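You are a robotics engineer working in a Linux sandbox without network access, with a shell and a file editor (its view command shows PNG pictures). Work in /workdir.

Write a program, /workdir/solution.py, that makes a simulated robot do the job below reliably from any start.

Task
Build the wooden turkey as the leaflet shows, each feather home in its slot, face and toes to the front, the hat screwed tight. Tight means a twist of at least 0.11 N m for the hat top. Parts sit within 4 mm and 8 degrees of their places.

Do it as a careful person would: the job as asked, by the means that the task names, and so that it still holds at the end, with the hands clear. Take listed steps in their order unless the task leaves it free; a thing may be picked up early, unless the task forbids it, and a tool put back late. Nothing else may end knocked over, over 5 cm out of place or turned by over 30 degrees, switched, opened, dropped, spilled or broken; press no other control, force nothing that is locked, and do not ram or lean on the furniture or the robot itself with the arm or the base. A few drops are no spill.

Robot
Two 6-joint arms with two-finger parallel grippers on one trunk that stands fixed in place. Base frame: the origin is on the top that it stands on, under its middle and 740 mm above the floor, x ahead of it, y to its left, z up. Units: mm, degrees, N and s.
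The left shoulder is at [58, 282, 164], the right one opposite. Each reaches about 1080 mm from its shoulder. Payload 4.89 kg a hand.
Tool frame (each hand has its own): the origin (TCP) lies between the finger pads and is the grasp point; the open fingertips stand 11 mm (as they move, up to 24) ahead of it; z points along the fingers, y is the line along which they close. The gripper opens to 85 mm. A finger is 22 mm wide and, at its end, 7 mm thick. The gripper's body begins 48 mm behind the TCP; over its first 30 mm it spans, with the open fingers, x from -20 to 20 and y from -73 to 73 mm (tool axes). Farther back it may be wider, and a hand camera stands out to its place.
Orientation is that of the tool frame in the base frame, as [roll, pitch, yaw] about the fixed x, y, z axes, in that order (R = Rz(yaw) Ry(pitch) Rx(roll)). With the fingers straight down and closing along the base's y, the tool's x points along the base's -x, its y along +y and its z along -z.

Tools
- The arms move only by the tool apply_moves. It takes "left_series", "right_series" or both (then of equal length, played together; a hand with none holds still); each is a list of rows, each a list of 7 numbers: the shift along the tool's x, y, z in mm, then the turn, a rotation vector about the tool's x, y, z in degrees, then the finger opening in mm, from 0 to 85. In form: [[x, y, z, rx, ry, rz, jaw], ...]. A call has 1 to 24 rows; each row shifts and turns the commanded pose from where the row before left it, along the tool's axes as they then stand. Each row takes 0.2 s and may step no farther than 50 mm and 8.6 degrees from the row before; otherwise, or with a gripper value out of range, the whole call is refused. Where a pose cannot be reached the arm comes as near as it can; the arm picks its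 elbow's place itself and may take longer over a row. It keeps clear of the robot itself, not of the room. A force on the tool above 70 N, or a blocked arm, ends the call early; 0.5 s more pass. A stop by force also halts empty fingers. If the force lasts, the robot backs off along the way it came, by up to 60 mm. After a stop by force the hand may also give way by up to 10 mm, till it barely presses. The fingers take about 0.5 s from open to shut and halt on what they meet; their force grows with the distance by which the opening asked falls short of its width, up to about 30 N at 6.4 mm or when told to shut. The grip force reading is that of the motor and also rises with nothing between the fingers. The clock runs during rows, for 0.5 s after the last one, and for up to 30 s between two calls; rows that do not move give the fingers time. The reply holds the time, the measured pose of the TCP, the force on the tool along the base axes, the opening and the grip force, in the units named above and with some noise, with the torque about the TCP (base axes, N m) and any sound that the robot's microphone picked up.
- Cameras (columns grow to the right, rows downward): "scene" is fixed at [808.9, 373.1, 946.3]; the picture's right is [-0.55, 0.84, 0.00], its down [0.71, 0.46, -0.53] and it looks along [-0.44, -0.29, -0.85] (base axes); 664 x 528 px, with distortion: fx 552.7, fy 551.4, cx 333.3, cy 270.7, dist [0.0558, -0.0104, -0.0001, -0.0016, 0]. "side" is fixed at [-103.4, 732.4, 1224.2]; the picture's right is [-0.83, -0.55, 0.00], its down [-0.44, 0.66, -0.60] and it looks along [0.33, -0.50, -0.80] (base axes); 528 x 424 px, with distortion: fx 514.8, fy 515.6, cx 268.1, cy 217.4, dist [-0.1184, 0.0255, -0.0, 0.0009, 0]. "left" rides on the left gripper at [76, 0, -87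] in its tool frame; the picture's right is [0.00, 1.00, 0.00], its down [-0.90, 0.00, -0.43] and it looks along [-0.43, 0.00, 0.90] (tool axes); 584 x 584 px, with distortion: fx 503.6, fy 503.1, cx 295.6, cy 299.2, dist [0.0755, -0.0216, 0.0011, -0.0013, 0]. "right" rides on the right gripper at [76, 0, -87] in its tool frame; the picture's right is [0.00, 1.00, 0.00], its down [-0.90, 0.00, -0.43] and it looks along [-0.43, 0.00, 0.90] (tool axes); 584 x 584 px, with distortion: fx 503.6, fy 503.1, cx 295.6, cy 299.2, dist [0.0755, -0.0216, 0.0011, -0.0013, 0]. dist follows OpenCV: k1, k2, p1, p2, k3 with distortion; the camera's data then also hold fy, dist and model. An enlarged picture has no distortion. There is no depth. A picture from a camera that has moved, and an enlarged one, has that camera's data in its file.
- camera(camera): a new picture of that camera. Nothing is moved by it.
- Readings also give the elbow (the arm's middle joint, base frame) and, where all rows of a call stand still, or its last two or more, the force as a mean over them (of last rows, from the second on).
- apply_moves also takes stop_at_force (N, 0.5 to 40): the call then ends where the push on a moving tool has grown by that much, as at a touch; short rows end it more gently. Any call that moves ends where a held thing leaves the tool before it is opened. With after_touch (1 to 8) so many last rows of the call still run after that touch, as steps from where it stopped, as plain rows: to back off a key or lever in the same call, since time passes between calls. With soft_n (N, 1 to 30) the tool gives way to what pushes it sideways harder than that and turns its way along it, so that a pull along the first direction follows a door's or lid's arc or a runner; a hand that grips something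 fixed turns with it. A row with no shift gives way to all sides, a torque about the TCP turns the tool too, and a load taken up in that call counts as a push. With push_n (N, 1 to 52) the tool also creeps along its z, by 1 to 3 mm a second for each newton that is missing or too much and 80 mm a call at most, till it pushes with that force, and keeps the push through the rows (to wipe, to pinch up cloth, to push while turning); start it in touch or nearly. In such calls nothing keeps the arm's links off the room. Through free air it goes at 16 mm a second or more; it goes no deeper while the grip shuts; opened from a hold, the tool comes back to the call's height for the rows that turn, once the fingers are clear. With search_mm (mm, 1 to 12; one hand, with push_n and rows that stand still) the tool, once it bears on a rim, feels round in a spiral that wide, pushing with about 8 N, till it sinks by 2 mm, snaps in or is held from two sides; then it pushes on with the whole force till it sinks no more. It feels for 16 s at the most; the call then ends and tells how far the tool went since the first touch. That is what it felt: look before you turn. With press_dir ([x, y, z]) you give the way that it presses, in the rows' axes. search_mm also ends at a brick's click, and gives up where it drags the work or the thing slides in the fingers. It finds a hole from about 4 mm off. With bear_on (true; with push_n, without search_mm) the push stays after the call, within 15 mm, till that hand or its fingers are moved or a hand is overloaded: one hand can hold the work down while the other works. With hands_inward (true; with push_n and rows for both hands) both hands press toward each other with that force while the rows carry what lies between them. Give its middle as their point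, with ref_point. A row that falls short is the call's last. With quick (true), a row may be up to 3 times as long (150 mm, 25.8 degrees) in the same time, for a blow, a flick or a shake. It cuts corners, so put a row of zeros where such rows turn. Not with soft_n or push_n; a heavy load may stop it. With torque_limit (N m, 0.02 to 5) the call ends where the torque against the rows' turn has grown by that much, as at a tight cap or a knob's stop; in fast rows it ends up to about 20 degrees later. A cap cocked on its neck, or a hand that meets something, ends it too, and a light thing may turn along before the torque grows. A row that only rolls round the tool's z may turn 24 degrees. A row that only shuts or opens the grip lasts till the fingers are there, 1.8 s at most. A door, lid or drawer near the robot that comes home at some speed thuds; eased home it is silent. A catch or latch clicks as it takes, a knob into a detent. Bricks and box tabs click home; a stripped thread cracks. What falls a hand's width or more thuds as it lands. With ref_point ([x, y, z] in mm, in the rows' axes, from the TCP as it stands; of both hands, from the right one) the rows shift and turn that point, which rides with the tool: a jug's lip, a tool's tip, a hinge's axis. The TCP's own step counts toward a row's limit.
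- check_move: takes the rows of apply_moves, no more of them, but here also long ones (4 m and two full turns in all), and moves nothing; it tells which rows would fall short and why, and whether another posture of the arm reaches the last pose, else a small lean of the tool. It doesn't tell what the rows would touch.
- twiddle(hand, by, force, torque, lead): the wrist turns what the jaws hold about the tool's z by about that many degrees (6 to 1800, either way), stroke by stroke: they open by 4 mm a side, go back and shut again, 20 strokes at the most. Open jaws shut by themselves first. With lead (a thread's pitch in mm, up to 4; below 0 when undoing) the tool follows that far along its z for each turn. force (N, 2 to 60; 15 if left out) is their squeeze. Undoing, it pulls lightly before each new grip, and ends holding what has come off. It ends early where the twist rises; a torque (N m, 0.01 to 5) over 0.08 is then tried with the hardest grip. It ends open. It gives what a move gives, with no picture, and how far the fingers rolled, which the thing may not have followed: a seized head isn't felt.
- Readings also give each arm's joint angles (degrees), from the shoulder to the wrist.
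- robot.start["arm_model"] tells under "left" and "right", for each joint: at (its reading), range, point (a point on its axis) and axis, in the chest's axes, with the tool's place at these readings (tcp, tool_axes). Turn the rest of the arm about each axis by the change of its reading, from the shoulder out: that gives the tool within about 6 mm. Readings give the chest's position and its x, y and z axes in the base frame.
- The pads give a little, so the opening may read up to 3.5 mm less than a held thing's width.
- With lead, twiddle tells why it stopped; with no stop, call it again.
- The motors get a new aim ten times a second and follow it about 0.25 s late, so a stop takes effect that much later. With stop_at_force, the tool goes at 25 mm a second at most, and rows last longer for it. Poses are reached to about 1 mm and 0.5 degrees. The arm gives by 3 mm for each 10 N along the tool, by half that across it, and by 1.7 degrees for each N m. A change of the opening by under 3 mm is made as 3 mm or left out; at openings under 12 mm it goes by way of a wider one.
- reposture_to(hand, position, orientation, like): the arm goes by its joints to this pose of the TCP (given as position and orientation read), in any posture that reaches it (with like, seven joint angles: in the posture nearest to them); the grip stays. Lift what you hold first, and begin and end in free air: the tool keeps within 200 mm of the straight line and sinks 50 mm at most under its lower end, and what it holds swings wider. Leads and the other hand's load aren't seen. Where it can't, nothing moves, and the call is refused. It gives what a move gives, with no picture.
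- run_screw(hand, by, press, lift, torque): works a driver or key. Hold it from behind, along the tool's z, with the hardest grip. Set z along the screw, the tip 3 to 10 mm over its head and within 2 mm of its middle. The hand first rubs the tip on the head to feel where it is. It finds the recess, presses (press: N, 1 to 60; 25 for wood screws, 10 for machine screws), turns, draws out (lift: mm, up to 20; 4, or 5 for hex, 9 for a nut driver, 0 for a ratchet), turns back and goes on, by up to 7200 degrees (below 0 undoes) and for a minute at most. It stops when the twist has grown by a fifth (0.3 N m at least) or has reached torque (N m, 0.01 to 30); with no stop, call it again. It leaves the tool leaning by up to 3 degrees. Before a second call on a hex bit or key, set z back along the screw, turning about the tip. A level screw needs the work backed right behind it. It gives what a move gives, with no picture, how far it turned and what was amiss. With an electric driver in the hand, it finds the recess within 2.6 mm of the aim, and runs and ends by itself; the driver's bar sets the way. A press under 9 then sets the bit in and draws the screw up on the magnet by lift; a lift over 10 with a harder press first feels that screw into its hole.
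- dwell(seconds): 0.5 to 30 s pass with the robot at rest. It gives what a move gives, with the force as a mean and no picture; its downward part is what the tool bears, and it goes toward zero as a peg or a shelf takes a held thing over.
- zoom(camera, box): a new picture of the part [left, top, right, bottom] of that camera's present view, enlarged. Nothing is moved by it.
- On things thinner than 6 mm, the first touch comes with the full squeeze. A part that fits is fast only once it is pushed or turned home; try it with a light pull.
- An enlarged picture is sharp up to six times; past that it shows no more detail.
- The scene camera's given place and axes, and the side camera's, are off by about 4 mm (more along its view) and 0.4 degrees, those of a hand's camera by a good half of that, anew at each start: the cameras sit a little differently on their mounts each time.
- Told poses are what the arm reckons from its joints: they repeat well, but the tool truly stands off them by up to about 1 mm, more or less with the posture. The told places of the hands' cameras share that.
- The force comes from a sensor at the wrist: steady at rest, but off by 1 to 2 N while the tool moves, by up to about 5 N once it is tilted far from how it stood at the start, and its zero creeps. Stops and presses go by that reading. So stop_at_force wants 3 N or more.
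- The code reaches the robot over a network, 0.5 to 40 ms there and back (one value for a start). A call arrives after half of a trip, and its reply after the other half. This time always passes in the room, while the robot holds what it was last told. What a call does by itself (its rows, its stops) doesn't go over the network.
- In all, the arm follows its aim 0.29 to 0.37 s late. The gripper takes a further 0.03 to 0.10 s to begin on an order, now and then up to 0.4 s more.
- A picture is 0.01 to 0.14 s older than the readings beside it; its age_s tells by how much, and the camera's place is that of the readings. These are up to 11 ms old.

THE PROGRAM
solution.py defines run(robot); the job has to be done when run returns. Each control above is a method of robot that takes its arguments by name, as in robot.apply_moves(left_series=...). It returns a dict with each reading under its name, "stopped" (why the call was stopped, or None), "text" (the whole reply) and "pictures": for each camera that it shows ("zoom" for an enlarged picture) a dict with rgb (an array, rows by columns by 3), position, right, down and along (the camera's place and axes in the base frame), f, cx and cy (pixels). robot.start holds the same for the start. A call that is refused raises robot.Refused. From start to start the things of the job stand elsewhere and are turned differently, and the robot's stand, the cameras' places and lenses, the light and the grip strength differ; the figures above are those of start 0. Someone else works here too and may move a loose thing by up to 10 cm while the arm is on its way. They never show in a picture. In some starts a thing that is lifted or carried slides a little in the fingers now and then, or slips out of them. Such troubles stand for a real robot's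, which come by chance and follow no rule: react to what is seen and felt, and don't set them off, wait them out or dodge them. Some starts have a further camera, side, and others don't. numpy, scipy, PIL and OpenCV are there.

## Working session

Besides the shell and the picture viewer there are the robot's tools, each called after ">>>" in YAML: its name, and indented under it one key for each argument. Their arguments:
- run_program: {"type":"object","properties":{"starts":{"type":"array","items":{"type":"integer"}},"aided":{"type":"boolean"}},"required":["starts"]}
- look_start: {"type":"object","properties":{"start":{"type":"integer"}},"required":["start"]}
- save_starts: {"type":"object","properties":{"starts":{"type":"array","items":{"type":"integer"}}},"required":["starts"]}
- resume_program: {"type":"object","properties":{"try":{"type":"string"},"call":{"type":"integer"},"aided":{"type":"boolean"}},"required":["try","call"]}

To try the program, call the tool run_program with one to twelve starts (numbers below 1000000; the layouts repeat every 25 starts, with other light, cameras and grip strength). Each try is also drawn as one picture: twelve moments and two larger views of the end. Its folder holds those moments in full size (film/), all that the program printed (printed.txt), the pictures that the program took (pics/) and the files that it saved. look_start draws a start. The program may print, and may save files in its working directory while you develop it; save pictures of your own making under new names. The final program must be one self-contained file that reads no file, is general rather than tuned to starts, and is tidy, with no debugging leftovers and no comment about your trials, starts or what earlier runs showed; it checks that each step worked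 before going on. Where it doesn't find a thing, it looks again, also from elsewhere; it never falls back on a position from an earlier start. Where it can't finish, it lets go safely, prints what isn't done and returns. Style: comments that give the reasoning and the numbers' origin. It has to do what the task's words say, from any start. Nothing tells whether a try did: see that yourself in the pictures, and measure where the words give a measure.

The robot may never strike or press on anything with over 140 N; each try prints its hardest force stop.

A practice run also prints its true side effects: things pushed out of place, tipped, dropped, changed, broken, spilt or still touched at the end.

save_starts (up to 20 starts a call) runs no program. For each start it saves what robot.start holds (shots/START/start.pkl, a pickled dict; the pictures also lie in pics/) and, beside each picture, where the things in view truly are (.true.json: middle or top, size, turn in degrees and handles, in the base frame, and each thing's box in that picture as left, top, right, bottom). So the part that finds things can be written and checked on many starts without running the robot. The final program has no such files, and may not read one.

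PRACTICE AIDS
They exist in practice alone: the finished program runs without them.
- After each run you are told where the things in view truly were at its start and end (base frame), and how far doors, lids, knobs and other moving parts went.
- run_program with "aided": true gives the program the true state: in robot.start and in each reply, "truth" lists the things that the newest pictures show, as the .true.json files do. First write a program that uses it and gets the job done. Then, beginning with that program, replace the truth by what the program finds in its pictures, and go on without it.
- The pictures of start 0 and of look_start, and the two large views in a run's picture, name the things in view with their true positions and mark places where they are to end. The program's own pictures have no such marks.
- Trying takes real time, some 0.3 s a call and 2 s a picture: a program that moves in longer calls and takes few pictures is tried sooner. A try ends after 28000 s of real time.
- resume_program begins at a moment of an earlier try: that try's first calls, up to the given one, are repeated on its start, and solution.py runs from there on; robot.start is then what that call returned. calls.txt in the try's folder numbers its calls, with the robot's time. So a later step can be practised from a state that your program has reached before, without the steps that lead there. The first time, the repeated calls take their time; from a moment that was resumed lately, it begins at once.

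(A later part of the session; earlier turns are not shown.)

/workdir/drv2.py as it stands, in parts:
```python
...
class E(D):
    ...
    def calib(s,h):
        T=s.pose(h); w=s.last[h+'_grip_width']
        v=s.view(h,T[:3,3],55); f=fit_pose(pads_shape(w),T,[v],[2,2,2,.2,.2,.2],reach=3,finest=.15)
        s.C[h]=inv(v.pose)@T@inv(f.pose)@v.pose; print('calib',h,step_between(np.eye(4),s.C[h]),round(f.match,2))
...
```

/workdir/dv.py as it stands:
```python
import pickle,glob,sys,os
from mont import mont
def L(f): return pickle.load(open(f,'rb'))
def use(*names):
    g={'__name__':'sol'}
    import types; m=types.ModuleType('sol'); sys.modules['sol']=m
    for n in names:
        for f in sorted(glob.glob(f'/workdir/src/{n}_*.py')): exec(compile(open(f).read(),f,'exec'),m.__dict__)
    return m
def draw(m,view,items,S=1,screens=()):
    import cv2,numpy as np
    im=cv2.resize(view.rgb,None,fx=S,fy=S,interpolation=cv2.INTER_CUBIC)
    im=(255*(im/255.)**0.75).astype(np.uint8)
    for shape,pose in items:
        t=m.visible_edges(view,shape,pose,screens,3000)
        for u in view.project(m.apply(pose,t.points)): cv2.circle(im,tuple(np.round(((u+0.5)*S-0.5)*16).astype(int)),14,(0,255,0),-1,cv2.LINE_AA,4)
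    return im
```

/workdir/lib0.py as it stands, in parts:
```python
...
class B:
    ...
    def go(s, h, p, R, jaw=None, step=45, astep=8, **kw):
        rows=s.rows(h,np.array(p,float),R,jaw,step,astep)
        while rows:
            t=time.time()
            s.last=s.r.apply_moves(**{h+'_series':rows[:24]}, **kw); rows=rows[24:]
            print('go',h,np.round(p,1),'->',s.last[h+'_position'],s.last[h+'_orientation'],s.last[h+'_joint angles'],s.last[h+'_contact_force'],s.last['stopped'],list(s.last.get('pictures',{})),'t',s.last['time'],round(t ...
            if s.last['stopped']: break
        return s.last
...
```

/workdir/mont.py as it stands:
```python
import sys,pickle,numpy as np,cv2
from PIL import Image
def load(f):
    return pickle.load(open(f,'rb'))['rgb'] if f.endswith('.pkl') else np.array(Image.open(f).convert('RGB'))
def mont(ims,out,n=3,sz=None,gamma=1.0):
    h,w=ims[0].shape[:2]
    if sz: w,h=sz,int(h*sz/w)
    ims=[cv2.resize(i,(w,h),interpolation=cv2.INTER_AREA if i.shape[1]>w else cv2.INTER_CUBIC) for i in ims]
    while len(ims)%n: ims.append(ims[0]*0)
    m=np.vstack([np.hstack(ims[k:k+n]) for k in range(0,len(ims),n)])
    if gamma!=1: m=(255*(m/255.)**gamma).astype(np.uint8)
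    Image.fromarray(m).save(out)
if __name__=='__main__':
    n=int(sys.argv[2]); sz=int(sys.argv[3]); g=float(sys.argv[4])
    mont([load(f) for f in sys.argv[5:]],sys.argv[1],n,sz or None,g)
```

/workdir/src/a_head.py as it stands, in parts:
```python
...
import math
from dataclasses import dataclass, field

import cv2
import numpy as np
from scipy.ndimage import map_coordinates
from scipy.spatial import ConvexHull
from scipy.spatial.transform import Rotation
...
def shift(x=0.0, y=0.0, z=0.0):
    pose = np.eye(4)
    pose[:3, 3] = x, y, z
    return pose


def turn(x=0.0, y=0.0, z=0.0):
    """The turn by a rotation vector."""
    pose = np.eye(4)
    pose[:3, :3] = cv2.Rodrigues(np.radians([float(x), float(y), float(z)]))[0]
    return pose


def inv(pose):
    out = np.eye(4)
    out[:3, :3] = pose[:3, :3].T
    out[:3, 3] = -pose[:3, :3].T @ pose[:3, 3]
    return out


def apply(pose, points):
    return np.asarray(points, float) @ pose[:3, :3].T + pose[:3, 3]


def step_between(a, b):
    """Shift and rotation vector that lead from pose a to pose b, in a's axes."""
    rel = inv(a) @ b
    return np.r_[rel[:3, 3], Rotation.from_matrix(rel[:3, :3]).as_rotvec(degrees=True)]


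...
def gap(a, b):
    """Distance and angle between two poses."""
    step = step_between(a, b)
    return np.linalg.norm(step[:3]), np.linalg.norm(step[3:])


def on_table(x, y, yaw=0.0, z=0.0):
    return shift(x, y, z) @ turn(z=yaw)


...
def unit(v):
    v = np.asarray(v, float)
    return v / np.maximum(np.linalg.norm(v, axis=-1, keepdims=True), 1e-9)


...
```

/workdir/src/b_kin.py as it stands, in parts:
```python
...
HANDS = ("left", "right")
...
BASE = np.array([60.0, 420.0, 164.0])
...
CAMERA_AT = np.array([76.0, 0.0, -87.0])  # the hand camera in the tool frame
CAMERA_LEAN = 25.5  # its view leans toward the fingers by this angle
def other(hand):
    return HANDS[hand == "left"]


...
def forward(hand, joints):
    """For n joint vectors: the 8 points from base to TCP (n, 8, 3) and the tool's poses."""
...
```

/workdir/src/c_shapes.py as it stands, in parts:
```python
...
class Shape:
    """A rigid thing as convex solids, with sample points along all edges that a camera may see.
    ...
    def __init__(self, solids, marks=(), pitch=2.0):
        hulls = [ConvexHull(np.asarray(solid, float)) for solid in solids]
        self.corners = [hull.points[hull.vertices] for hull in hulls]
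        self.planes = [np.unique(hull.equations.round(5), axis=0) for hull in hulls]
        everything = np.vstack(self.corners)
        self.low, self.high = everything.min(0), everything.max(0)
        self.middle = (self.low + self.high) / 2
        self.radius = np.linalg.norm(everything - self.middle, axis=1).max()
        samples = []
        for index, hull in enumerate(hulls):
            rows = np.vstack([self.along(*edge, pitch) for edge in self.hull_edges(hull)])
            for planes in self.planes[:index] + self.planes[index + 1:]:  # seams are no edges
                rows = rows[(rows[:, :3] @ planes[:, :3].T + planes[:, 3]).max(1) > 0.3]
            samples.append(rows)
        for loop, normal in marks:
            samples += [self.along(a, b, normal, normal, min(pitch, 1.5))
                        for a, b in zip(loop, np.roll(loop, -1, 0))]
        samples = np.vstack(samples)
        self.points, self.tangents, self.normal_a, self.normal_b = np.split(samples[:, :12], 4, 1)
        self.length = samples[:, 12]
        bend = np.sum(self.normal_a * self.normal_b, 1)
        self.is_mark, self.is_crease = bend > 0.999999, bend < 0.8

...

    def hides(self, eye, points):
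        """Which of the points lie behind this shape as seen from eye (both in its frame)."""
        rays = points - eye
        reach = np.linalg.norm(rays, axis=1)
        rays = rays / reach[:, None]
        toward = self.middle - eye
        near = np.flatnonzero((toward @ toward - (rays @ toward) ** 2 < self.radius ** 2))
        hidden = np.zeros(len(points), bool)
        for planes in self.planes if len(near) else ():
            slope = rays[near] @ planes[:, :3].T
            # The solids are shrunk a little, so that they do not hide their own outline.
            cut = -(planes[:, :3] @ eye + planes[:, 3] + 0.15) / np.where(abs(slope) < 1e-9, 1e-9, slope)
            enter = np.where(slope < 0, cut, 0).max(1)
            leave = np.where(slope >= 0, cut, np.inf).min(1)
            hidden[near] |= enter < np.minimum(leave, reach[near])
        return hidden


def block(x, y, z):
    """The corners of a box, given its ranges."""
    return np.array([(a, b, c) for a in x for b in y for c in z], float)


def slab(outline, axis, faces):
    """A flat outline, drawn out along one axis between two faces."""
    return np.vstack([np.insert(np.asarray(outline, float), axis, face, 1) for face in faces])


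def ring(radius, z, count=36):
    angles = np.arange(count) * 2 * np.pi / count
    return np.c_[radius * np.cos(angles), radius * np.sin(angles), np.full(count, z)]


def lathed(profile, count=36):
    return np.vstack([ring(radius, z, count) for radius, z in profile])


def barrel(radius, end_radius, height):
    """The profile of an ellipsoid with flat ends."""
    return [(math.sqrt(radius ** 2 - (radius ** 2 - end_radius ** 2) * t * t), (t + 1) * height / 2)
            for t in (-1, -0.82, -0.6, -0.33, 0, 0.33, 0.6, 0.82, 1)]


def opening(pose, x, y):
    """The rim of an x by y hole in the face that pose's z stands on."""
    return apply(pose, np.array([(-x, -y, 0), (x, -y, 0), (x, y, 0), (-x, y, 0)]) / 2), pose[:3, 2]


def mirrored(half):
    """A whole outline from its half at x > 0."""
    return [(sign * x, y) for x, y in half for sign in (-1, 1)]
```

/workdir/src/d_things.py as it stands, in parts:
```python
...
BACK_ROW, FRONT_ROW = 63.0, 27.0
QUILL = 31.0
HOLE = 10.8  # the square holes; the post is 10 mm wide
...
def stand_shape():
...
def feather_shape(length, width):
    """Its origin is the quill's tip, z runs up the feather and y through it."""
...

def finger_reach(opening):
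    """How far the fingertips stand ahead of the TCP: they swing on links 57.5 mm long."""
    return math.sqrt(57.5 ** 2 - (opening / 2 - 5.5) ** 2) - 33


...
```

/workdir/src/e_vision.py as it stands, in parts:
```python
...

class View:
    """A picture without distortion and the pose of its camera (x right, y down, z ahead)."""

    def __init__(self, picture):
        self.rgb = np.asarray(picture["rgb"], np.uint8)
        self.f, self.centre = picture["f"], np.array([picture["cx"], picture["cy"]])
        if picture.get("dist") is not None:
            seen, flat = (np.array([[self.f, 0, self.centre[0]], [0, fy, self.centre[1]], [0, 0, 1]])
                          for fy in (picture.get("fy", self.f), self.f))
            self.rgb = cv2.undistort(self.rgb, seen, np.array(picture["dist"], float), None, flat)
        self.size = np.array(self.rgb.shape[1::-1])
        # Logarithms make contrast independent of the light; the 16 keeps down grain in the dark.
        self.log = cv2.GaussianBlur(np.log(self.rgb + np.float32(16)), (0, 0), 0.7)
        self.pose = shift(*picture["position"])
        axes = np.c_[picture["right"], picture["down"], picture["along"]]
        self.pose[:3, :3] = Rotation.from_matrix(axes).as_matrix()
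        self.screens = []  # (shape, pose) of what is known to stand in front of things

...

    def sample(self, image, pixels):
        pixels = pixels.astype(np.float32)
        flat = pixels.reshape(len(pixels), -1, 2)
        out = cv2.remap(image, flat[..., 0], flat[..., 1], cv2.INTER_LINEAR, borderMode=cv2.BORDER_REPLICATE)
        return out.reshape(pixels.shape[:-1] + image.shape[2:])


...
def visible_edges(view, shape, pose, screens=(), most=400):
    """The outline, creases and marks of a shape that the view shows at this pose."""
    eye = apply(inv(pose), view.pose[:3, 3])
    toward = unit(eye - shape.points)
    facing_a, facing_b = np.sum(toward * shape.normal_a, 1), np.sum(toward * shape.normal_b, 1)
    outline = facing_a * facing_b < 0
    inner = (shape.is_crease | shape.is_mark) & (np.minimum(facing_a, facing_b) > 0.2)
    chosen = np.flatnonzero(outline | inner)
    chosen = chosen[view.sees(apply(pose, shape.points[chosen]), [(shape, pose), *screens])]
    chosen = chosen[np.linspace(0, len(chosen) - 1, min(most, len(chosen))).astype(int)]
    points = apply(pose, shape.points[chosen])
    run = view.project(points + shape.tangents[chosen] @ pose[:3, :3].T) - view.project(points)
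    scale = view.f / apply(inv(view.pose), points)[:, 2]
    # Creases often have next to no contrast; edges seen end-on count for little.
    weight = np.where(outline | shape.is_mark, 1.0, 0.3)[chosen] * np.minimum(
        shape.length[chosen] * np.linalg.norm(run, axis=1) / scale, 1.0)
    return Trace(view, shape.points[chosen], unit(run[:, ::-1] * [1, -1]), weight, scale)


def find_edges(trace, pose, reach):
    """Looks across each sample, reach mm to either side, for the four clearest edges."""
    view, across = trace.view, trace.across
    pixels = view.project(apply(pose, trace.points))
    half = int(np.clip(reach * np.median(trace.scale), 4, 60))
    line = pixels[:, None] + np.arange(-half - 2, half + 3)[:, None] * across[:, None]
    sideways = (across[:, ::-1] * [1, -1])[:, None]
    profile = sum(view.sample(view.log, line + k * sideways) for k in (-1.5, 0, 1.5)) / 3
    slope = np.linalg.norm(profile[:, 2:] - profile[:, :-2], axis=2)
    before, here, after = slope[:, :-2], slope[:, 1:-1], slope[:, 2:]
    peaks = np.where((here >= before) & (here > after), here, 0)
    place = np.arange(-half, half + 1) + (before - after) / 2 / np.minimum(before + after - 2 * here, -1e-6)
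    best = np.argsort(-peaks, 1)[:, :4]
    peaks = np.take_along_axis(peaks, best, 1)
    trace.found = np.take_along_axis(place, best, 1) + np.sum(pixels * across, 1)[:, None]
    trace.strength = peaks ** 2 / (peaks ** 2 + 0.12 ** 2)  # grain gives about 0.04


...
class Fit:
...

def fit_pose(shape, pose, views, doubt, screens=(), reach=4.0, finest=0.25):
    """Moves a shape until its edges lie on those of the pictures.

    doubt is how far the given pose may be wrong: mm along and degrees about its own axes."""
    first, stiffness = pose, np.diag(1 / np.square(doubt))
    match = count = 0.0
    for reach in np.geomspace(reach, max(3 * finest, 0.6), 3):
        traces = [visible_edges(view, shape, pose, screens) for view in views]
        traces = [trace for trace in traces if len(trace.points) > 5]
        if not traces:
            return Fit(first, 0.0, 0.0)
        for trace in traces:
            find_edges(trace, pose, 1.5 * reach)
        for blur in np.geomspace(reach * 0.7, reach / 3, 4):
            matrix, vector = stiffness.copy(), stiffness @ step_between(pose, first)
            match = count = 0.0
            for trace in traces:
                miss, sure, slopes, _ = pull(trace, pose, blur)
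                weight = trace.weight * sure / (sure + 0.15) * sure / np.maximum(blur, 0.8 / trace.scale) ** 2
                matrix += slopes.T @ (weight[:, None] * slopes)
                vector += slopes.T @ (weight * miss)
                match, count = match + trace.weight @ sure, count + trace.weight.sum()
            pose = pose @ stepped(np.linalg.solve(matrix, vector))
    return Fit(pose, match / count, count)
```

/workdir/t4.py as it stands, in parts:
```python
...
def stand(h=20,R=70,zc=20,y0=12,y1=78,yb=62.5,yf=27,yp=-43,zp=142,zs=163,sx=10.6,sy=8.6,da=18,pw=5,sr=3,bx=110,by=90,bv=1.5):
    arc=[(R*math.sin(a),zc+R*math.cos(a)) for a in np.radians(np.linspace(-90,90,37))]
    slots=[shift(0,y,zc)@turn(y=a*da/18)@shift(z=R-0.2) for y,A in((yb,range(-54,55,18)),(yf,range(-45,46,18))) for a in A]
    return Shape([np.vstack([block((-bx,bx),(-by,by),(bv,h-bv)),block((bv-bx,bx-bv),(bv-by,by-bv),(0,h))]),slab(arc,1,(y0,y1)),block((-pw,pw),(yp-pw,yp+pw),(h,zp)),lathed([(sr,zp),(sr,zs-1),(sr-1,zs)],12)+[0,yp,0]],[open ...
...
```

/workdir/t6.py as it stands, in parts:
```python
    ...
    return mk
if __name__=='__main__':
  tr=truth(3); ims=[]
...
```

View /workdir/v/a.png

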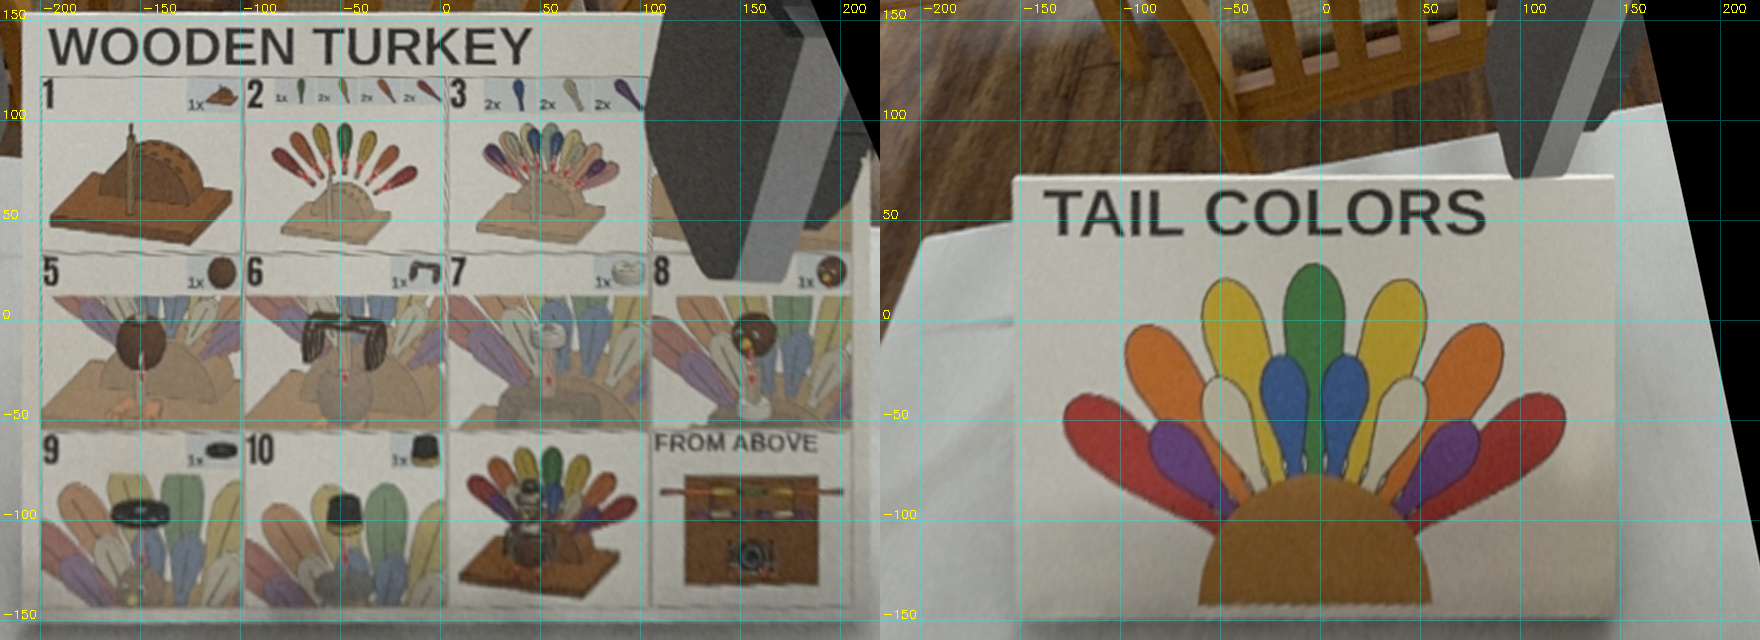

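```bash
cd /workdir && python3 - <<'E'
import re
s=open('src/d_things.py').read()
s=s[:s.index('def finger_reach')]
s+='''def rack_shape(length, places):
    holes = [opening(shift(x, y, RACK_TOP), 11, 9) for x, y in places]
    return Shape([block((-length / 2, length / 2), (-52, 52), (0, RACK_TOP))], holes, pitch=3.0)


def square_holes(height, under=0.0):
    return [opening(shift(z=height), HOLE, HOLE), opening(shift(z=under) @ turn(x=180), HOLE, HOLE)]


# The parts for the post have their origin on the hole's axis in their lowest face, and
# their front toward -y, as they sit on the stand.

def feet_shape():
    pieces = [mirrored([(20, 16), (27, -12), (27.3, -16)])]
    for side in (-1, 1):
        pieces += [[(side * x, y) for x, y in piece] for piece in (
            [(12, -16), (27.3, -16), (28.3, -28), (10.5, -29)], [(23, -28), (28.3, -28), (28.8, -36.5)],
            [(16, -28.7), (23, -28.3), (20, -42.5)], [(10.5, -29), (16, -28.7), (9.2, -39.5)])]
    return Shape([slab(piece, 2, (0, 10)) for piece in pieces], square_holes(10), pitch=1.5)


def wings_shape():
    outline = mirrored([(14, 48), (24, 36), (27, 20), (20, 0)])
    plates = [slab(outline, 0, (side * 31, side * 39)) for side in (-1, 1)]
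    return Shape([block((-31, 31), (-14, 14), (40, 48))] + plates, square_holes(48, 40))


def head_shape():
    beak = apply(shift(0, -18, 17) @ turn(x=90), lathed([(5.7, 0), (0.6, 15)], 8))
    eyes = [apply(shift(side * 7.7, -18, 26) @ turn(x=90), lathed([(4.4, -0.5), (4.4, 1.5), (2.5, 3.3)], 8))
            for side in (-1, 1)]
    return Shape([lathed(barrel(21, 12, 36)), beak] + eyes, square_holes(36), pitch=1.5)


def on_card(spots):
    """Points of a card's print (to the right of its middle, up from its foot); it leans by 30."""
    return np.array([(up / 2, -right, 2 + 0.866 * up) for right, up in spots])


def card_shape(width, height):
    face = on_card([(right, up) for right in (-width / 2, width / 2) for up in (0, height)])
    return Shape([np.vstack([face, face + [2, 0, -1]])], pitch=6.0)


# Colours are logarithms relative to the grey table top: brightness, red over green and green
# over blue. They are means over many pictures, in which the table stands for white.
COLOURS = {
    "oak": (-0.50, 0.36, 0.62), "pine": (-0.28, 0.20, 0.42), "brown": (-0.62, 0.30, 0.25),
    "dark brown": (-0.75, 0.22, 0.15), "black": (-0.85, 0.0, 0.0), "white": (0.08, 0.02, 0.05),
    "hole": (-1.2, 0.05, 0.05), "paper": (0.0, 0.01, 0.06), "gold": (-0.25, 0.15, 0.6),
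    "red": (-0.50, 0.85, 0.02), "orange": (-0.35, 0.58, 0.70), "yellow": (-0.25, 0.16, 1.0),
    "green": (-0.55, -0.45, 0.40), "purple": (-0.45, 0.40, -0.65), "cream": (0.0, 0.04, 0.15),
    "blue": (-0.45, -0.35, -0.50)}


@dataclass(eq=False)
class Kind:
    """What a thing looks like."""
    name: str
    shape: Shape
    patches: list  # (colour, points that show it); the first one leads the search
    blob: tuple  # radii of a disc that this colour fills and of a ring that it leaves free
    period: int = 360  # it looks the same again after this turn about its z
    bulk: Shape = None  # the room that it takes, where that is more than its shape


def plain_kind(name, shape, colour, blob, period=360, extra=()):
    return Kind(name, shape, [(colour, shape.inner_points())] + list(extra), blob, period)


def card_kind(name, width, height, patches, blob):
    shape = card_shape(width, height)
    margin = [(side * (width / 2 - 5), up) for side in (-1, 1) for up in range(15, height, 30)]
    foot = block((0, 0.62 * height), (-width / 2, width / 2), (0, 3))  # under its struts
    return Kind(name, shape, [(colour, on_card(spots)) for colour, spots in patches + [("paper", margin)]],
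                blob, bulk=Shape([np.vstack([shape.corners[0], foot])], pitch=50.0))


LONG_PLACES = [(x, -32) for x in (-84, -28, 28, 84)] + [(x, 32) for x in (-56, 0, 56)]
SHORT_PLACES = [(x, -32) for x in (-60, -12, 36)] + [(x, 32) for x in (-36, 12, 60)]
LONG_SHAPE, SHORT_SHAPE = feather_shape(135, 36), feather_shape(88, 28)

STAND = plain_kind("stand", stand_shape(), "oak", (75, 150))
LONG_RACK = plain_kind("long rack", rack_shape(212, LONG_PLACES), "pine", (50, 120))
SHORT_RACK = plain_kind("short rack", rack_shape(164, SHORT_PLACES), "pine", (50, 100), 180)
LEAFLET = card_kind("leaflet", 420, 305, [
    ("oak", [(right, up) for right in (126, 138, 172, 182) for up in (23, 35, 46)]),
    ("oak", [(-180, 203), (-150, 197), (-125, 207), (-140, 228), (20, 26), (60, 20), (80, 30)]),
    ("pine", [(-185, 105), (-120, 110), (-130, 122), (-90, 105), (20, 105)])], (16, 50))
COLOUR_CARD = card_kind("colour card", 300, 225, [
    ("oak", [(-45, 18), (45, 18), (0, 15), (0, 35), (0, 62), (-30, 48), (30, 48)]),
    ("red", [(-110, 98), (110, 98), (-97, 88), (97, 88)]), ("green", [(0, 145), (0, 165)]),
    ("yellow", [(-44, 152), (44, 152)]), ("blue", [(-15, 115), (15, 115)])], (20, 75))

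FEET = plain_kind("feet", feet_shape(), "orange", (20, 42))
BODY = plain_kind("body", Shape([lathed(barrel(29, 18, 56))], square_holes(56)), "brown", (23, 40), 90)
WINGS = plain_kind("wings", wings_shape(), "dark brown", (22, 55), 180)
COLLAR = Kind("collar", Shape([lathed([(15.3, 0), (16.5, 1.2), (16.5, 10.8), (15.3, 12)])], square_holes(12)),
              [("hole", np.vstack([ring(2, 12, 4)])), ("white", ring(11.5, 12, 12))], (4, 11), 90)
HEAD = plain_kind("head", head_shape(), "brown", (16, 31),
                  extra=[("yellow", np.array([(0, -24, 17), (0, -27, 17)]))])
BRIM = plain_kind("brim", Shape([lathed([(26, 0), (26, 6)])], [(ring(3.4, 6, 12), Z), (ring(3.4, 0, 12), -Z)]),
                  "black", (22, 33), 1)
HAT = Kind("hat", Shape([lathed([(16, 0), (13, 26)])]), [("black", lathed([(9, 16), (9, 24), (3, 22)], 8))],
           (11, 25), 1)
POST_PARTS = (FEET, BODY, WINGS, COLLAR, HEAD, BRIM, HAT)
'''
s=s.replace("QUILL = 31.0","QUILL, SLOT_DEPTH = 31.0, 22.0\nRACK_TOP, RACK_FLOOR = 25.0, 7.0")
open('src/d_things.py','w').write(s)
s=open('src/c_shapes.py').read()
s=s.replace('''    def hides(self''','''    def inner_points(self, count=60):
        """Points spread through the solids and up to 2.5 mm from their faces."""
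        points = np.random.default_rng(0).uniform(self.low, self.high, (200 * count, 3))
        return points[self.distance(points) < -2.5][:count]

    def distance(self, points):
        """About how far points lie outside; never more than they truly do."""
        return np.min([(points @ planes[:, :3].T + planes[:, 3]).max(1) for planes in self.planes], 0)

    def hides(self''')
s=s.replace("        self.corners = [","        self.marks = list(marks)\n        self.corners = [")
open('src/c_shapes.py','w').write(s)
E
cat > src/d_z_robot.py <<'E'


# ---------------------------------------------------------------- the robot's own bulk

def finger_reach(opening):
    """How far the fingertips stand ahead of the TCP: they swing on links 57.5 mm long."""
    return math.sqrt(57.5 ** 2 - (opening / 2 - 5.5) ** 2) - 33


def pad_solids(opening):
    tip = finger_reach(opening)
    half = [(8 + 3 * math.cos(a), tip - 3 + 3 * math.sin(a)) for a in np.radians([0, 30, 60, 90])]
    outline = mirrored(half + [(11, tip - 37.5)])
    return [slab(outline, 1, (side * opening / 2, side * (opening / 2 + 6.3))) for side in (-1, 1)]


def link(a, b, radius):
    """The outline of a bar between two pins."""
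    return np.vstack([ring(radius, 0, 8)[:, :2] + pin for pin in (a, b)])


@lru_cache(None)
def gripper_solids(opening):
    """The gripper in the tool frame; the linkage was measured in pictures of one hand by the other."""
    pad, tip = opening / 2, finger_reach(opening)
    swing = math.radians(40) - math.asin((pad - 5.5) / 57.5)
    crank = np.array([30.6, -83.5]) + 31.7 * np.array([math.cos(swing - 0.12), math.sin(swing - 0.12)])
    knuckle, heel = (pad + 7.5, tip - 44.5), (pad + 25.5, tip - 51)
    finger = [([(pad + 6, tip - 6), (pad + 10.5, tip - 6), (pad + 13.5, tip - 12), (pad + 14, tip - 44),
                (pad + 2, tip - 44)], 7.5),
              (link(knuckle, heel, 7), 13.5), (link(knuckle, (13.2, -77.5), 6), 19),
              (link(heel, crank, 7), 13.5), (link(crank, (30.6, -83.5), 7), 13.5)]
    solids = pad_solids(opening) + [slab(np.multiply(outline, (side, 1)), 0, (-half, half))
                                    for outline, half in finger for side in (-1, 1)]
    palm = np.vstack([block((-19, 19), (-15, 15), (-48, -48)), block((-20, 20), (-37, 37), (-78, -78))])
    housing = np.vstack([block((-20, 20), (-37, 37), (-78, -78)), lathed([(40, -96), (40, -150)], 12)])
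    camera = apply(shift(*CAMERA_AT) @ turn(y=-CAMERA_LEAN), block((-16, 16), (-16, 16), (-32, 1)))
    return solids + [palm, housing, camera, block((30, 82), (-12, 12), (-128, -104)),
                     block((-59, -30), (-18, 18), (-129, -84))]


def surface_points(solids, pitch):
    """Points over the faces of convex solids, about one in each cell of a grid with that pitch."""
    points = []
    for solid in solids:
        for a, b, c in solid[ConvexHull(solid).simplices]:
            count = math.ceil(max(np.linalg.norm([a - b, b - c, c - a], axis=1)) / pitch * 1.5)
            i, j = np.tril_indices(count + 1)
            points.append(a + np.outer(i / count, b - a) + np.outer(j / count, c - b))
    points = np.vstack(solids + points)  # the corners come first, so they are kept
    return points[np.unique(np.floor(points / pitch), axis=0, return_index=True)[1]]


@lru_cache(None)
def gripper_points(opening, pitch):
    return surface_points(gripper_solids(opening), pitch)


def beads(a, b, radius, count):
    """Balls (x, y, z, radius) in a row from a to b, for any number of postures."""
    share = np.linspace(0, 1, count)[:, None]
    middles = np.asarray(a, float)[..., None, :] * (1 - share) + np.asarray(b, float)[..., None, :] * share
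    return np.concatenate([middles, np.full(middles.shape[:-1] + (1,), float(radius))], -1)


def arm_balls(hand, joints):
    """Balls that hold the arm from its shoulder to its flange, (n, balls, 4), and the tool's poses."""
    points, tools = forward(hand, joints)
    base, shoulder, elbow, inner_elbow, wrist_1, wrist_2, wrist_3, tcp = points.transpose(1, 0, 2)
    side, down, ahead = unit(shoulder - base), unit(wrist_3 - wrist_2), tools[:, :3, 2]
    return np.concatenate([
        beads(base, shoulder + 18 * side, 66, 5), beads(shoulder, elbow, 54, 12)[:, 1:],
        beads(elbow + 18 * side, inner_elbow, 63, 5), beads(inner_elbow, wrist_1, 45, 12)[:, 1:],
        beads(wrist_1 - 22 * side, wrist_2, 45, 5), beads(wrist_2 - 25 * down, wrist_3, 45, 5),
        beads(wrist_3 - 25 * ahead, tcp - 135 * ahead, 45, 5)], 1), tools


def hand_balls(tools):
    """Balls that hold the open gripper and its camera, for keeping off the robot itself."""
    local = np.array([(0, 0, -100, 58), (0, 40, -55, 42), (0, -40, -55, 42), (0, 40, -5, 26),
                      (0, -40, -5, 26), (0, 0, 0, 28), (80, 0, -103, 30)], float)
    middles = np.einsum("nij,kj->nki", tools[:, :3, :3], local[:, :3]) + tools[:, None, :3, 3]
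    return np.concatenate([middles, np.broadcast_to(local[:, 3:], middles.shape[:2] + (1,))], -1)


# The mast between the arms with its foot, clamp and head, and the arms' pedestals.
MAST = np.vstack([beads((0, 0, 15), (0, 0, 60), 58, 3), beads((-115, 0, 112), (72, 0, 112), 38, 9),
                  beads((0, 0, 130), (-165, 0, 900), 26, 32), [(-130, 0, 860, 90)]])
PEDESTALS = {hand: beads(BASE * (1, side, 0), BASE * (1, side, 0.75), 72, 4)
             for hand, side in zip(HANDS, (1, -1))}
E
python3 - <<'E'
s=open('/workdir/src/a_head.py').read()
s=s.replace("from dataclasses import dataclass, field\n","from dataclasses import dataclass, field\nfrom functools import lru_cache\n").replace("from scipy.ndimage import map_coordinates\n","from scipy.optimize import linear_sum_assignment\n")
open('/workdir/src/a_head.py','w').write(s)
s=open('/workdir/src/e_vision.py').read()
a=s.index("        self.screens = []"); b=s.index("    def sample(self")
s=s[:a]+'''        self.depth = np.full(self.rgb.shape[:2], np.inf, np.float32)  # of the robot, where it shows
        self.white = None  # the table's colour

    def project(self, points):
        """The pixels of points and their depths."""
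        local = apply(inv(self.pose), points)
        return self.f * local[..., :2] / np.maximum(local[..., 2:], 1) + self.centre, local[..., 2]

    def rays(self, pixels):
        flat = (np.asarray(pixels, float) - self.centre) / self.f
        return np.concatenate([flat, np.ones_like(flat[..., :1])], -1) @ self.pose[:3, :3].T

    def paint(self, image, solid, value, rim=3):
        """Fills the outline of a convex solid, and rim pixels round it."""
        pixels, depths = self.project(solid)
        if np.sum(depths > 15) > 2:
            hull = cv2.convexHull(np.clip(pixels[depths > 15], -2e4, 2e4).astype(np.int32))
            cv2.fillConvexPoly(image, hull, value)
            cv2.polylines(image, [hull], True, value, 2 * rim)

    def note_robot(self, balls, own_gripper):
        ball = lathed([(0.5, -0.87), (1.03, 0), (0.5, 0.87)], 10) @ self.pose[:3, :3].T
        depths = self.project(balls[:, :3])[1]
        for index in np.argsort(-depths):
            if depths[index] > 1.2 * balls[index, 3]:
                self.paint(self.depth, balls[index, :3] + ball * balls[index, 3], depths[index])
        for solid in own_gripper:
            self.paint(self.depth, solid, 0.0, rim=round(self.f / 200))

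    def note_white(self, default):
        """Takes the pale, greyish pixels within the table's bounds for the table's colour."""
        pixels = np.stack(np.meshgrid(*[np.arange(5, size, 10) for size in self.size]), -1).reshape(-1, 2)
        rays = self.rays(pixels)
        spots = self.pose[:3, 3] + rays * self.pose[2, 3] / np.maximum(-rays[:, 2:], 0.01)
        free = np.all((spots[:, :2] > TABLE[0]) & (spots[:, :2] < TABLE[1]), 1)
        colours = self.log[pixels[:, 1], pixels[:, 0]][free & np.isinf(self.depth[pixels[:, 1], pixels[:, 0]])]
        grey = colours[(np.ptp(colours, axis=1) < 0.33) & (colours.mean(1) > 4.5)]
        self.white = np.median(grey, 0) if len(grey) > 150 else default

    def shows(self, pixels, depths, depth_image=None):
        """Which points, as projected, lie in the picture and not behind the robot."""
        inside = np.all((pixels > 3) & (pixels < self.size - 4), -1) & (depths > 15)
        column, row = np.moveaxis(np.clip(pixels, 0, self.size - 1).astype(int), -1, 0)
        return inside & (depths < (self.depth if depth_image is None else depth_image)[row, column])

    def sees(self, points, screens=()):
        seen = self.shows(*self.project(points))
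        for shape, pose in screens:
            if seen.any():
                back = inv(pose)
                seen[seen] = ~shape.hides(apply(back, self.pose[:3, 3]), apply(back, points[seen]))
        return seen

    def tints(self, pixels):
        """The colours at pixels, in the terms of COLOURS."""
        return (self.sample(self.log, pixels) - self.white) @ np.array(
            [[1 / 3, 1, 0], [1 / 3, -1, 1], [1 / 3, 0, -1]], np.float32)

'''+s[b:]
s=s.replace("run = view.project(points + shape.tangents[chosen] @ pose[:3, :3].T) - view.project(points)\n    scale = view.f / apply(inv(view.pose), points)[:, 2]","pixels, depths = view.project(points)\n    run = view.project(points + shape.tangents[chosen] @ pose[:3, :3].T)[0] - pixels\n    scale = view.f / depths")
s=s.replace("pixels = view.project(apply(pose, trace.points))\n","pixels = view.project(apply(pose, trace.points))[0]\n")
s=s.replace('''            self.rgb = cv2.undistort(self.rgb, seen, np.array(picture["dist"], float), None, flat)
''','''            maps = cv2.initUndistortRectifyMap(seen, np.array(picture["dist"], float), None, flat,
                                               self.rgb.shape[1::-1], cv2.CV_32FC1)
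            self.rgb = cv2.remap(self.rgb, *maps, cv2.INTER_CUBIC, borderMode=cv2.BORDER_REPLICATE)
''')
s=s.replace("class View:","TABLE = np.array([(-90.0, -760.0), (690.0, 760.0)])  # bounds within which the table top lies\n\n\nclass View:")
open('/workdir/src/e_vision.py','w').write(s)
E
sed -i 's/view.project(m.apply(pose,t.points))/view.project(m.apply(pose,t.points))[0]/' dv.py
cat > src/f_search.py <<'E'


# ---------------------------------------------------------------- searching

def likeness(tints, colour):
    """How well tints go with a colour, from 0 to 1.

    Shade changes the brightness and gloss the saturation much more than either changes the hue."""
    brightness, *chroma = COLOURS[colour]
    saturation = math.hypot(*chroma)
    along = unit(np.add(chroma, 1e-6))
    off = tints[..., 1:] - np.float32(chroma)
    misfit = (((tints[..., 0] - brightness) / 0.3) ** 2 + (off @ along / (0.07 + 0.28 * saturation)) ** 2
              + (off @ (along[::-1] * [1, -1]) / (0.07 + 0.08 * saturation)) ** 2)
    return 1 / (1 + (misfit / 4) ** 2)


def colour_scores(kind, poses, views, masks):
    """For each pose, how far the views show the kind's colours where they should be."""
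    scores = []
    for colour, points in kind.patches:
        places = np.einsum("nij,kj->nki", poses[:, :3, :3], points) + poses[:, None, :3, 3]
        total, count = 0.0, 0.0
        for view, mask in zip(views, masks):
            pixels, depths = view.project(places)
            seen = view.shows(pixels, depths, mask)
            if seen.any():
                total = total + np.sum(likeness(view.tints(pixels), colour) * seen, 1)
                count = count + seen.sum(1)
        scores.append(np.zeros(len(poses)) + total / (count + 0.15 * len(points)))
    return 0.5 * scores[0] + 0.5 * np.mean(scores, 0)


def blobs(kind, rest, views, masks, region, most):
    """Places on the table where the kind's leading colour makes a blob of its size."""
    colour, points = kind.patches[0]
    inner, outer = kind.blob
    cell = float(np.clip(inner / 4, 2.5, 6))
    grid = np.stack(np.meshgrid(*[np.arange(low, high, cell) for low, high in np.transpose(region)],
                                [apply(rest, points)[:, 2].mean()], indexing="ij"), -1)[:, :, 0]
    total, count = np.zeros((2,) + grid.shape[:2], np.float32)
    for view, mask in zip(views, masks):
        pixels, depths = view.project(grid)
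        # Steep views count most, as they show a thing where it stands.
        weight = view.shows(pixels, depths, mask) * unit(view.pose[:3, 3] - grid)[..., 2] ** 4
        total += weight * likeness(view.tints(pixels), colour)
        count += weight
    span = np.arange(-round(outer / cell) - 1, round(outer / cell) + 2) * cell
    radii = np.hypot(span, span[:, None])
    disc, rim = ((cv2.filter2D(total, -1, kernel / kernel.sum()) /
                  (cv2.filter2D(count, -1, kernel / kernel.sum()) + 0.1))
                 for kernel in (1.0 * (radii <= inner), 1.0 * (abs(radii - outer) <= cell)))
    contrast, places = disc - rim, []
    while len(places) < most and contrast.max() > 0.15:
        places.append(grid[np.unravel_index(contrast.argmax(), contrast.shape)])
        contrast[np.linalg.norm(grid - places[-1], axis=-1) < max(outer * 0.7, 20)] = 0
    return places


def poses_round(kind, rest, place):
    """Poses to try for a blob, in groups of like yaw: (yaws, shifts, 4, 4)."""
    lead = apply(rest, kind.patches[0][1]).mean(0)
    period = kind.period if rest[2, 2] > 0.99 else 360
    span = np.linspace(-1, 1, 7) * max(kind.blob[0] * 0.4, 4)
    yaws = np.arange(0, period, 3 if kind.shape.radius > 80 else 15)
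    poses = np.array([on_table(*place[:2], yaw) @ shift(-lead[0], -lead[1]) @ rest for yaw in yaws])
    return poses[:, None] + np.array([shift(x, y) - np.eye(4) for x in span for y in span])


def fit_on_table(shape, pose, views, screens, reach, finest=0.4):
    """Fits a thing that keeps its way of lying: it may only slide and turn on the table."""
    middle = apply(pose, shape.middle)
    frame = shift(*middle[:2])
    return fit_pose(shape, pose, views, [3 * reach, 3 * reach, 0.4, 0.1, 0.1, 15], screens, reach, finest, frame)


def search(kind, shape, views, screens, region=TABLE, rests=(np.eye(4),), most=5):
    """The likeliest place of a thing in the region: a Fit whose match includes its colours."""
    masks = [view.depth.copy() for view in views]
    for view, mask in zip(views, masks):
        for known, pose in screens:
            for solid in known.corners:
                view.paint(mask, apply(pose, solid), 0.0, rim=1)
    best = Fit(None, 0.0, 0.0)
    for rest in rests:
        for place in blobs(kind, rest, views, masks, region, most):
            poses = poses_round(kind, rest, place)
            scores = colour_scores(kind, poses.reshape(-1, 4, 4), views, masks).reshape(poses.shape[:2])
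            by_yaw = scores.max(1)
            for _ in range(4):
                yaw = by_yaw.argmax()
                if by_yaw[yaw] < max(0.35, 0.8 * scores.max(), best.match):
                    break
                start = poses[yaw, scores[yaw].argmax()]
                fit = fit_on_table(shape, start, views, screens, np.clip(shape.radius / 10, 4, 14), 0.7)
                fit.match *= colour_scores(kind, fit.pose[None], views, masks)[0] * fit.count / (fit.count + 15)
                best = max(best, fit, key=lambda each: each.match)
                by_yaw[[gap(start, pose)[1] < 14 for pose in poses[:, 0]]] = 0
    return best
E
python3 - <<'E'
s=open('/workdir/src/e_vision.py').read()
s=s.replace('''def fit_pose(shape, pose, views, doubt, screens=(), reach=4.0, finest=0.25):
    """Moves a shape until its edges lie on those of the pictures.

    doubt is how far the given pose may be wrong: mm along and degrees about its own axes."""
    first, stiffness = pose, np.diag(1 / np.square(doubt))
''','''def fit_pose(shape, pose, views, doubt, screens=(), reach=4.0, finest=0.25, frame=None):
    """Moves a shape until its edges lie on those of the pictures.

    doubt is how far the given pose may be wrong: mm along and degrees about the axes of frame,
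    which is the pose itself if left out."""
    first, inside = pose, np.eye(4) if frame is None else inv(frame) @ pose
    carry = np.kron(np.eye(2), inside[:3, :3])  # from a step in the shape's axes to one in frame's
    carry[:3, 3:] = np.radians(np.cross(inside[:3, 3], inside[:3, :3].T).T)
    stiffness = carry.T @ np.diag(1 / np.square(doubt)) @ carry
''').replace("stiffness @ step_between(pose, first)","-stiffness @ step_between(first, pose)")
open('/workdir/src/e_vision.py','w').write(s)
E
cat > t10.py <<'E'
from dv import *
m=use('a','b','c','d','e','f'); globals().update({k:v for k,v in vars(m).items() if not k.startswith('__')})
import time,json
np.set_printoptions(precision=2,suppress=True,linewidth=160)
def mkview(p):
    v=View(p); r=p['reading']; h=p['cam']
    balls=[MAST,*PEDESTALS.values()]
    for a in HANDS:
        b,T=arm_balls(a,np.delete(r[a+'_joint angles'],2)); balls.append(b[0] if a!=h else b[0][:-10])
        if a!=h: balls.append(hand_balls(T)[0])
    v.note_robot(np.vstack(balls),[apply(p['tool'][h],s) for s in gripper_solids(round(r[h+'_grip_width']))[:12]])
    v.note_white(np.log([170,170,170.])); return v
def survey(s): return [mkview(L(f)) for f in sorted(glob.glob(f'runs/00[89]_start{s}/*.pkl'))]
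def racked(kind,fs,pl): return Shape(kind.shape.corners+[c+[x,y,7] for x,y in pl for c in fs.corners],kind.shape.marks,4.)
WH={LONG_RACK:racked(LONG_RACK,LONG_SHAPE,LONG_PLACES),SHORT_RACK:racked(SHORT_RACK,SHORT_SHAPE,SHORT_PLACES)}
def findall(views):
    screens=[]; out={}
    for k in (STAND,LONG_RACK,SHORT_RACK,COLOUR_CARD,LEAFLET,FEET,BODY,WINGS,HEAD,BRIM,HAT,COLLAR):
        f=search(k,WH.get(k,k.shape),views,screens); out[k.name]=f
        if f.pose is not None and f.match>0.15: screens.append((k.bulk or WH.get(k,k.shape),f.pose))
    return out,screens
def ortho(views,z,res=1.6):
    G=np.stack(np.meshgrid(np.arange(-100,700,res),np.arange(-700,700,res),[z],indexing='ij'),-1)[:,:,0]
    best=np.zeros(G.shape[:2]); out=np.zeros(G.shape[:2]+(3,),np.uint8)
    for v in views:
        uv,d=v.project(G); w=v.shows(uv,d)*unit(v.pose[:3,3]-G)[...,2]; im=v.sample(v.rgb,uv)
        out[w>best]=im[w>best]; best=np.maximum(best,w)
    return out
if __name__=='__main__':
  ims=[]
  for s in sys.argv[1:]:
    t=time.time(); views=survey(s); out,screens=findall(views)
    print(s,round(time.time()-t),' '.join(f"{k[:7]}:{f.match:.2f}" for k,f in out.items()))
    pickle.dump({k:f.pose for k,f in out.items()},open(f'v/found{s}.pkl','wb'))
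    im=ortho(views,12.)
    for k in (STAND,LONG_RACK,SHORT_RACK,COLOUR_CARD,LEAFLET)+POST_PARTS:
        P=out[k.name].pose
        if P is None: continue
        for c in (k.bulk or k.shape).corners:
            cv2.polylines(im,[cv2.convexHull(((apply(P,c)[:,1::-1]+[700,100])/1.6).astype(np.int32))],True,(0,255,0),1)
        cv2.putText(im,k.name,tuple(((P[1::-1,3]+[725,100])/1.6).astype(int)),0,0.45,(0,0,255))
    ims.append(im)
  mont(ims[:6],'v/a.png',2,None,0.8)
E
python3 t10.py 0 1 2 3 4 5
```

```text
0 15 stand:0.25 long ra:0.29 short r:0.45 colour :0.18 leaflet:0.11 feet:0.39 body:0.45 wings:0.19 head:0.42 brim:0.47 hat:0.37 collar:0.36
1 15 stand:0.17 long ra:0.16 short r:0.37 colour :0.44 leaflet:0.14 feet:0.31 body:0.38 wings:0.30 head:0.35 brim:0.50 hat:0.41 collar:0.43
2 15 stand:0.23 long ra:0.24 short r:0.32 colour :0.39 leaflet:0.17 feet:0.40 body:0.50 wings:0.19 head:0.51 brim:0.60 hat:0.16 collar:0.35
3 17 stand:0.15 long ra:0.14 short r:0.40 colour :0.35 leaflet:0.09 feet:0.45 body:0.41 wings:0.36 head:0.33 brim:0.64 hat:0.43 collar:0.51
4 17 stand:0.26 long ra:0.16 short r:0.12 colour :0.42 leaflet:0.17 feet:0.31 body:0.59 wings:0.54 head:0.50 brim:0.52 hat:0.52 collar:0.49
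5 16 stand:0.20 long ra:0.29 short r:0.42 colour :0.59 leaflet:0.08 feet:0.56 body:0.42 wings:0.44 head:0.31 brim:0.59 hat:0.40 collar:0.46
```

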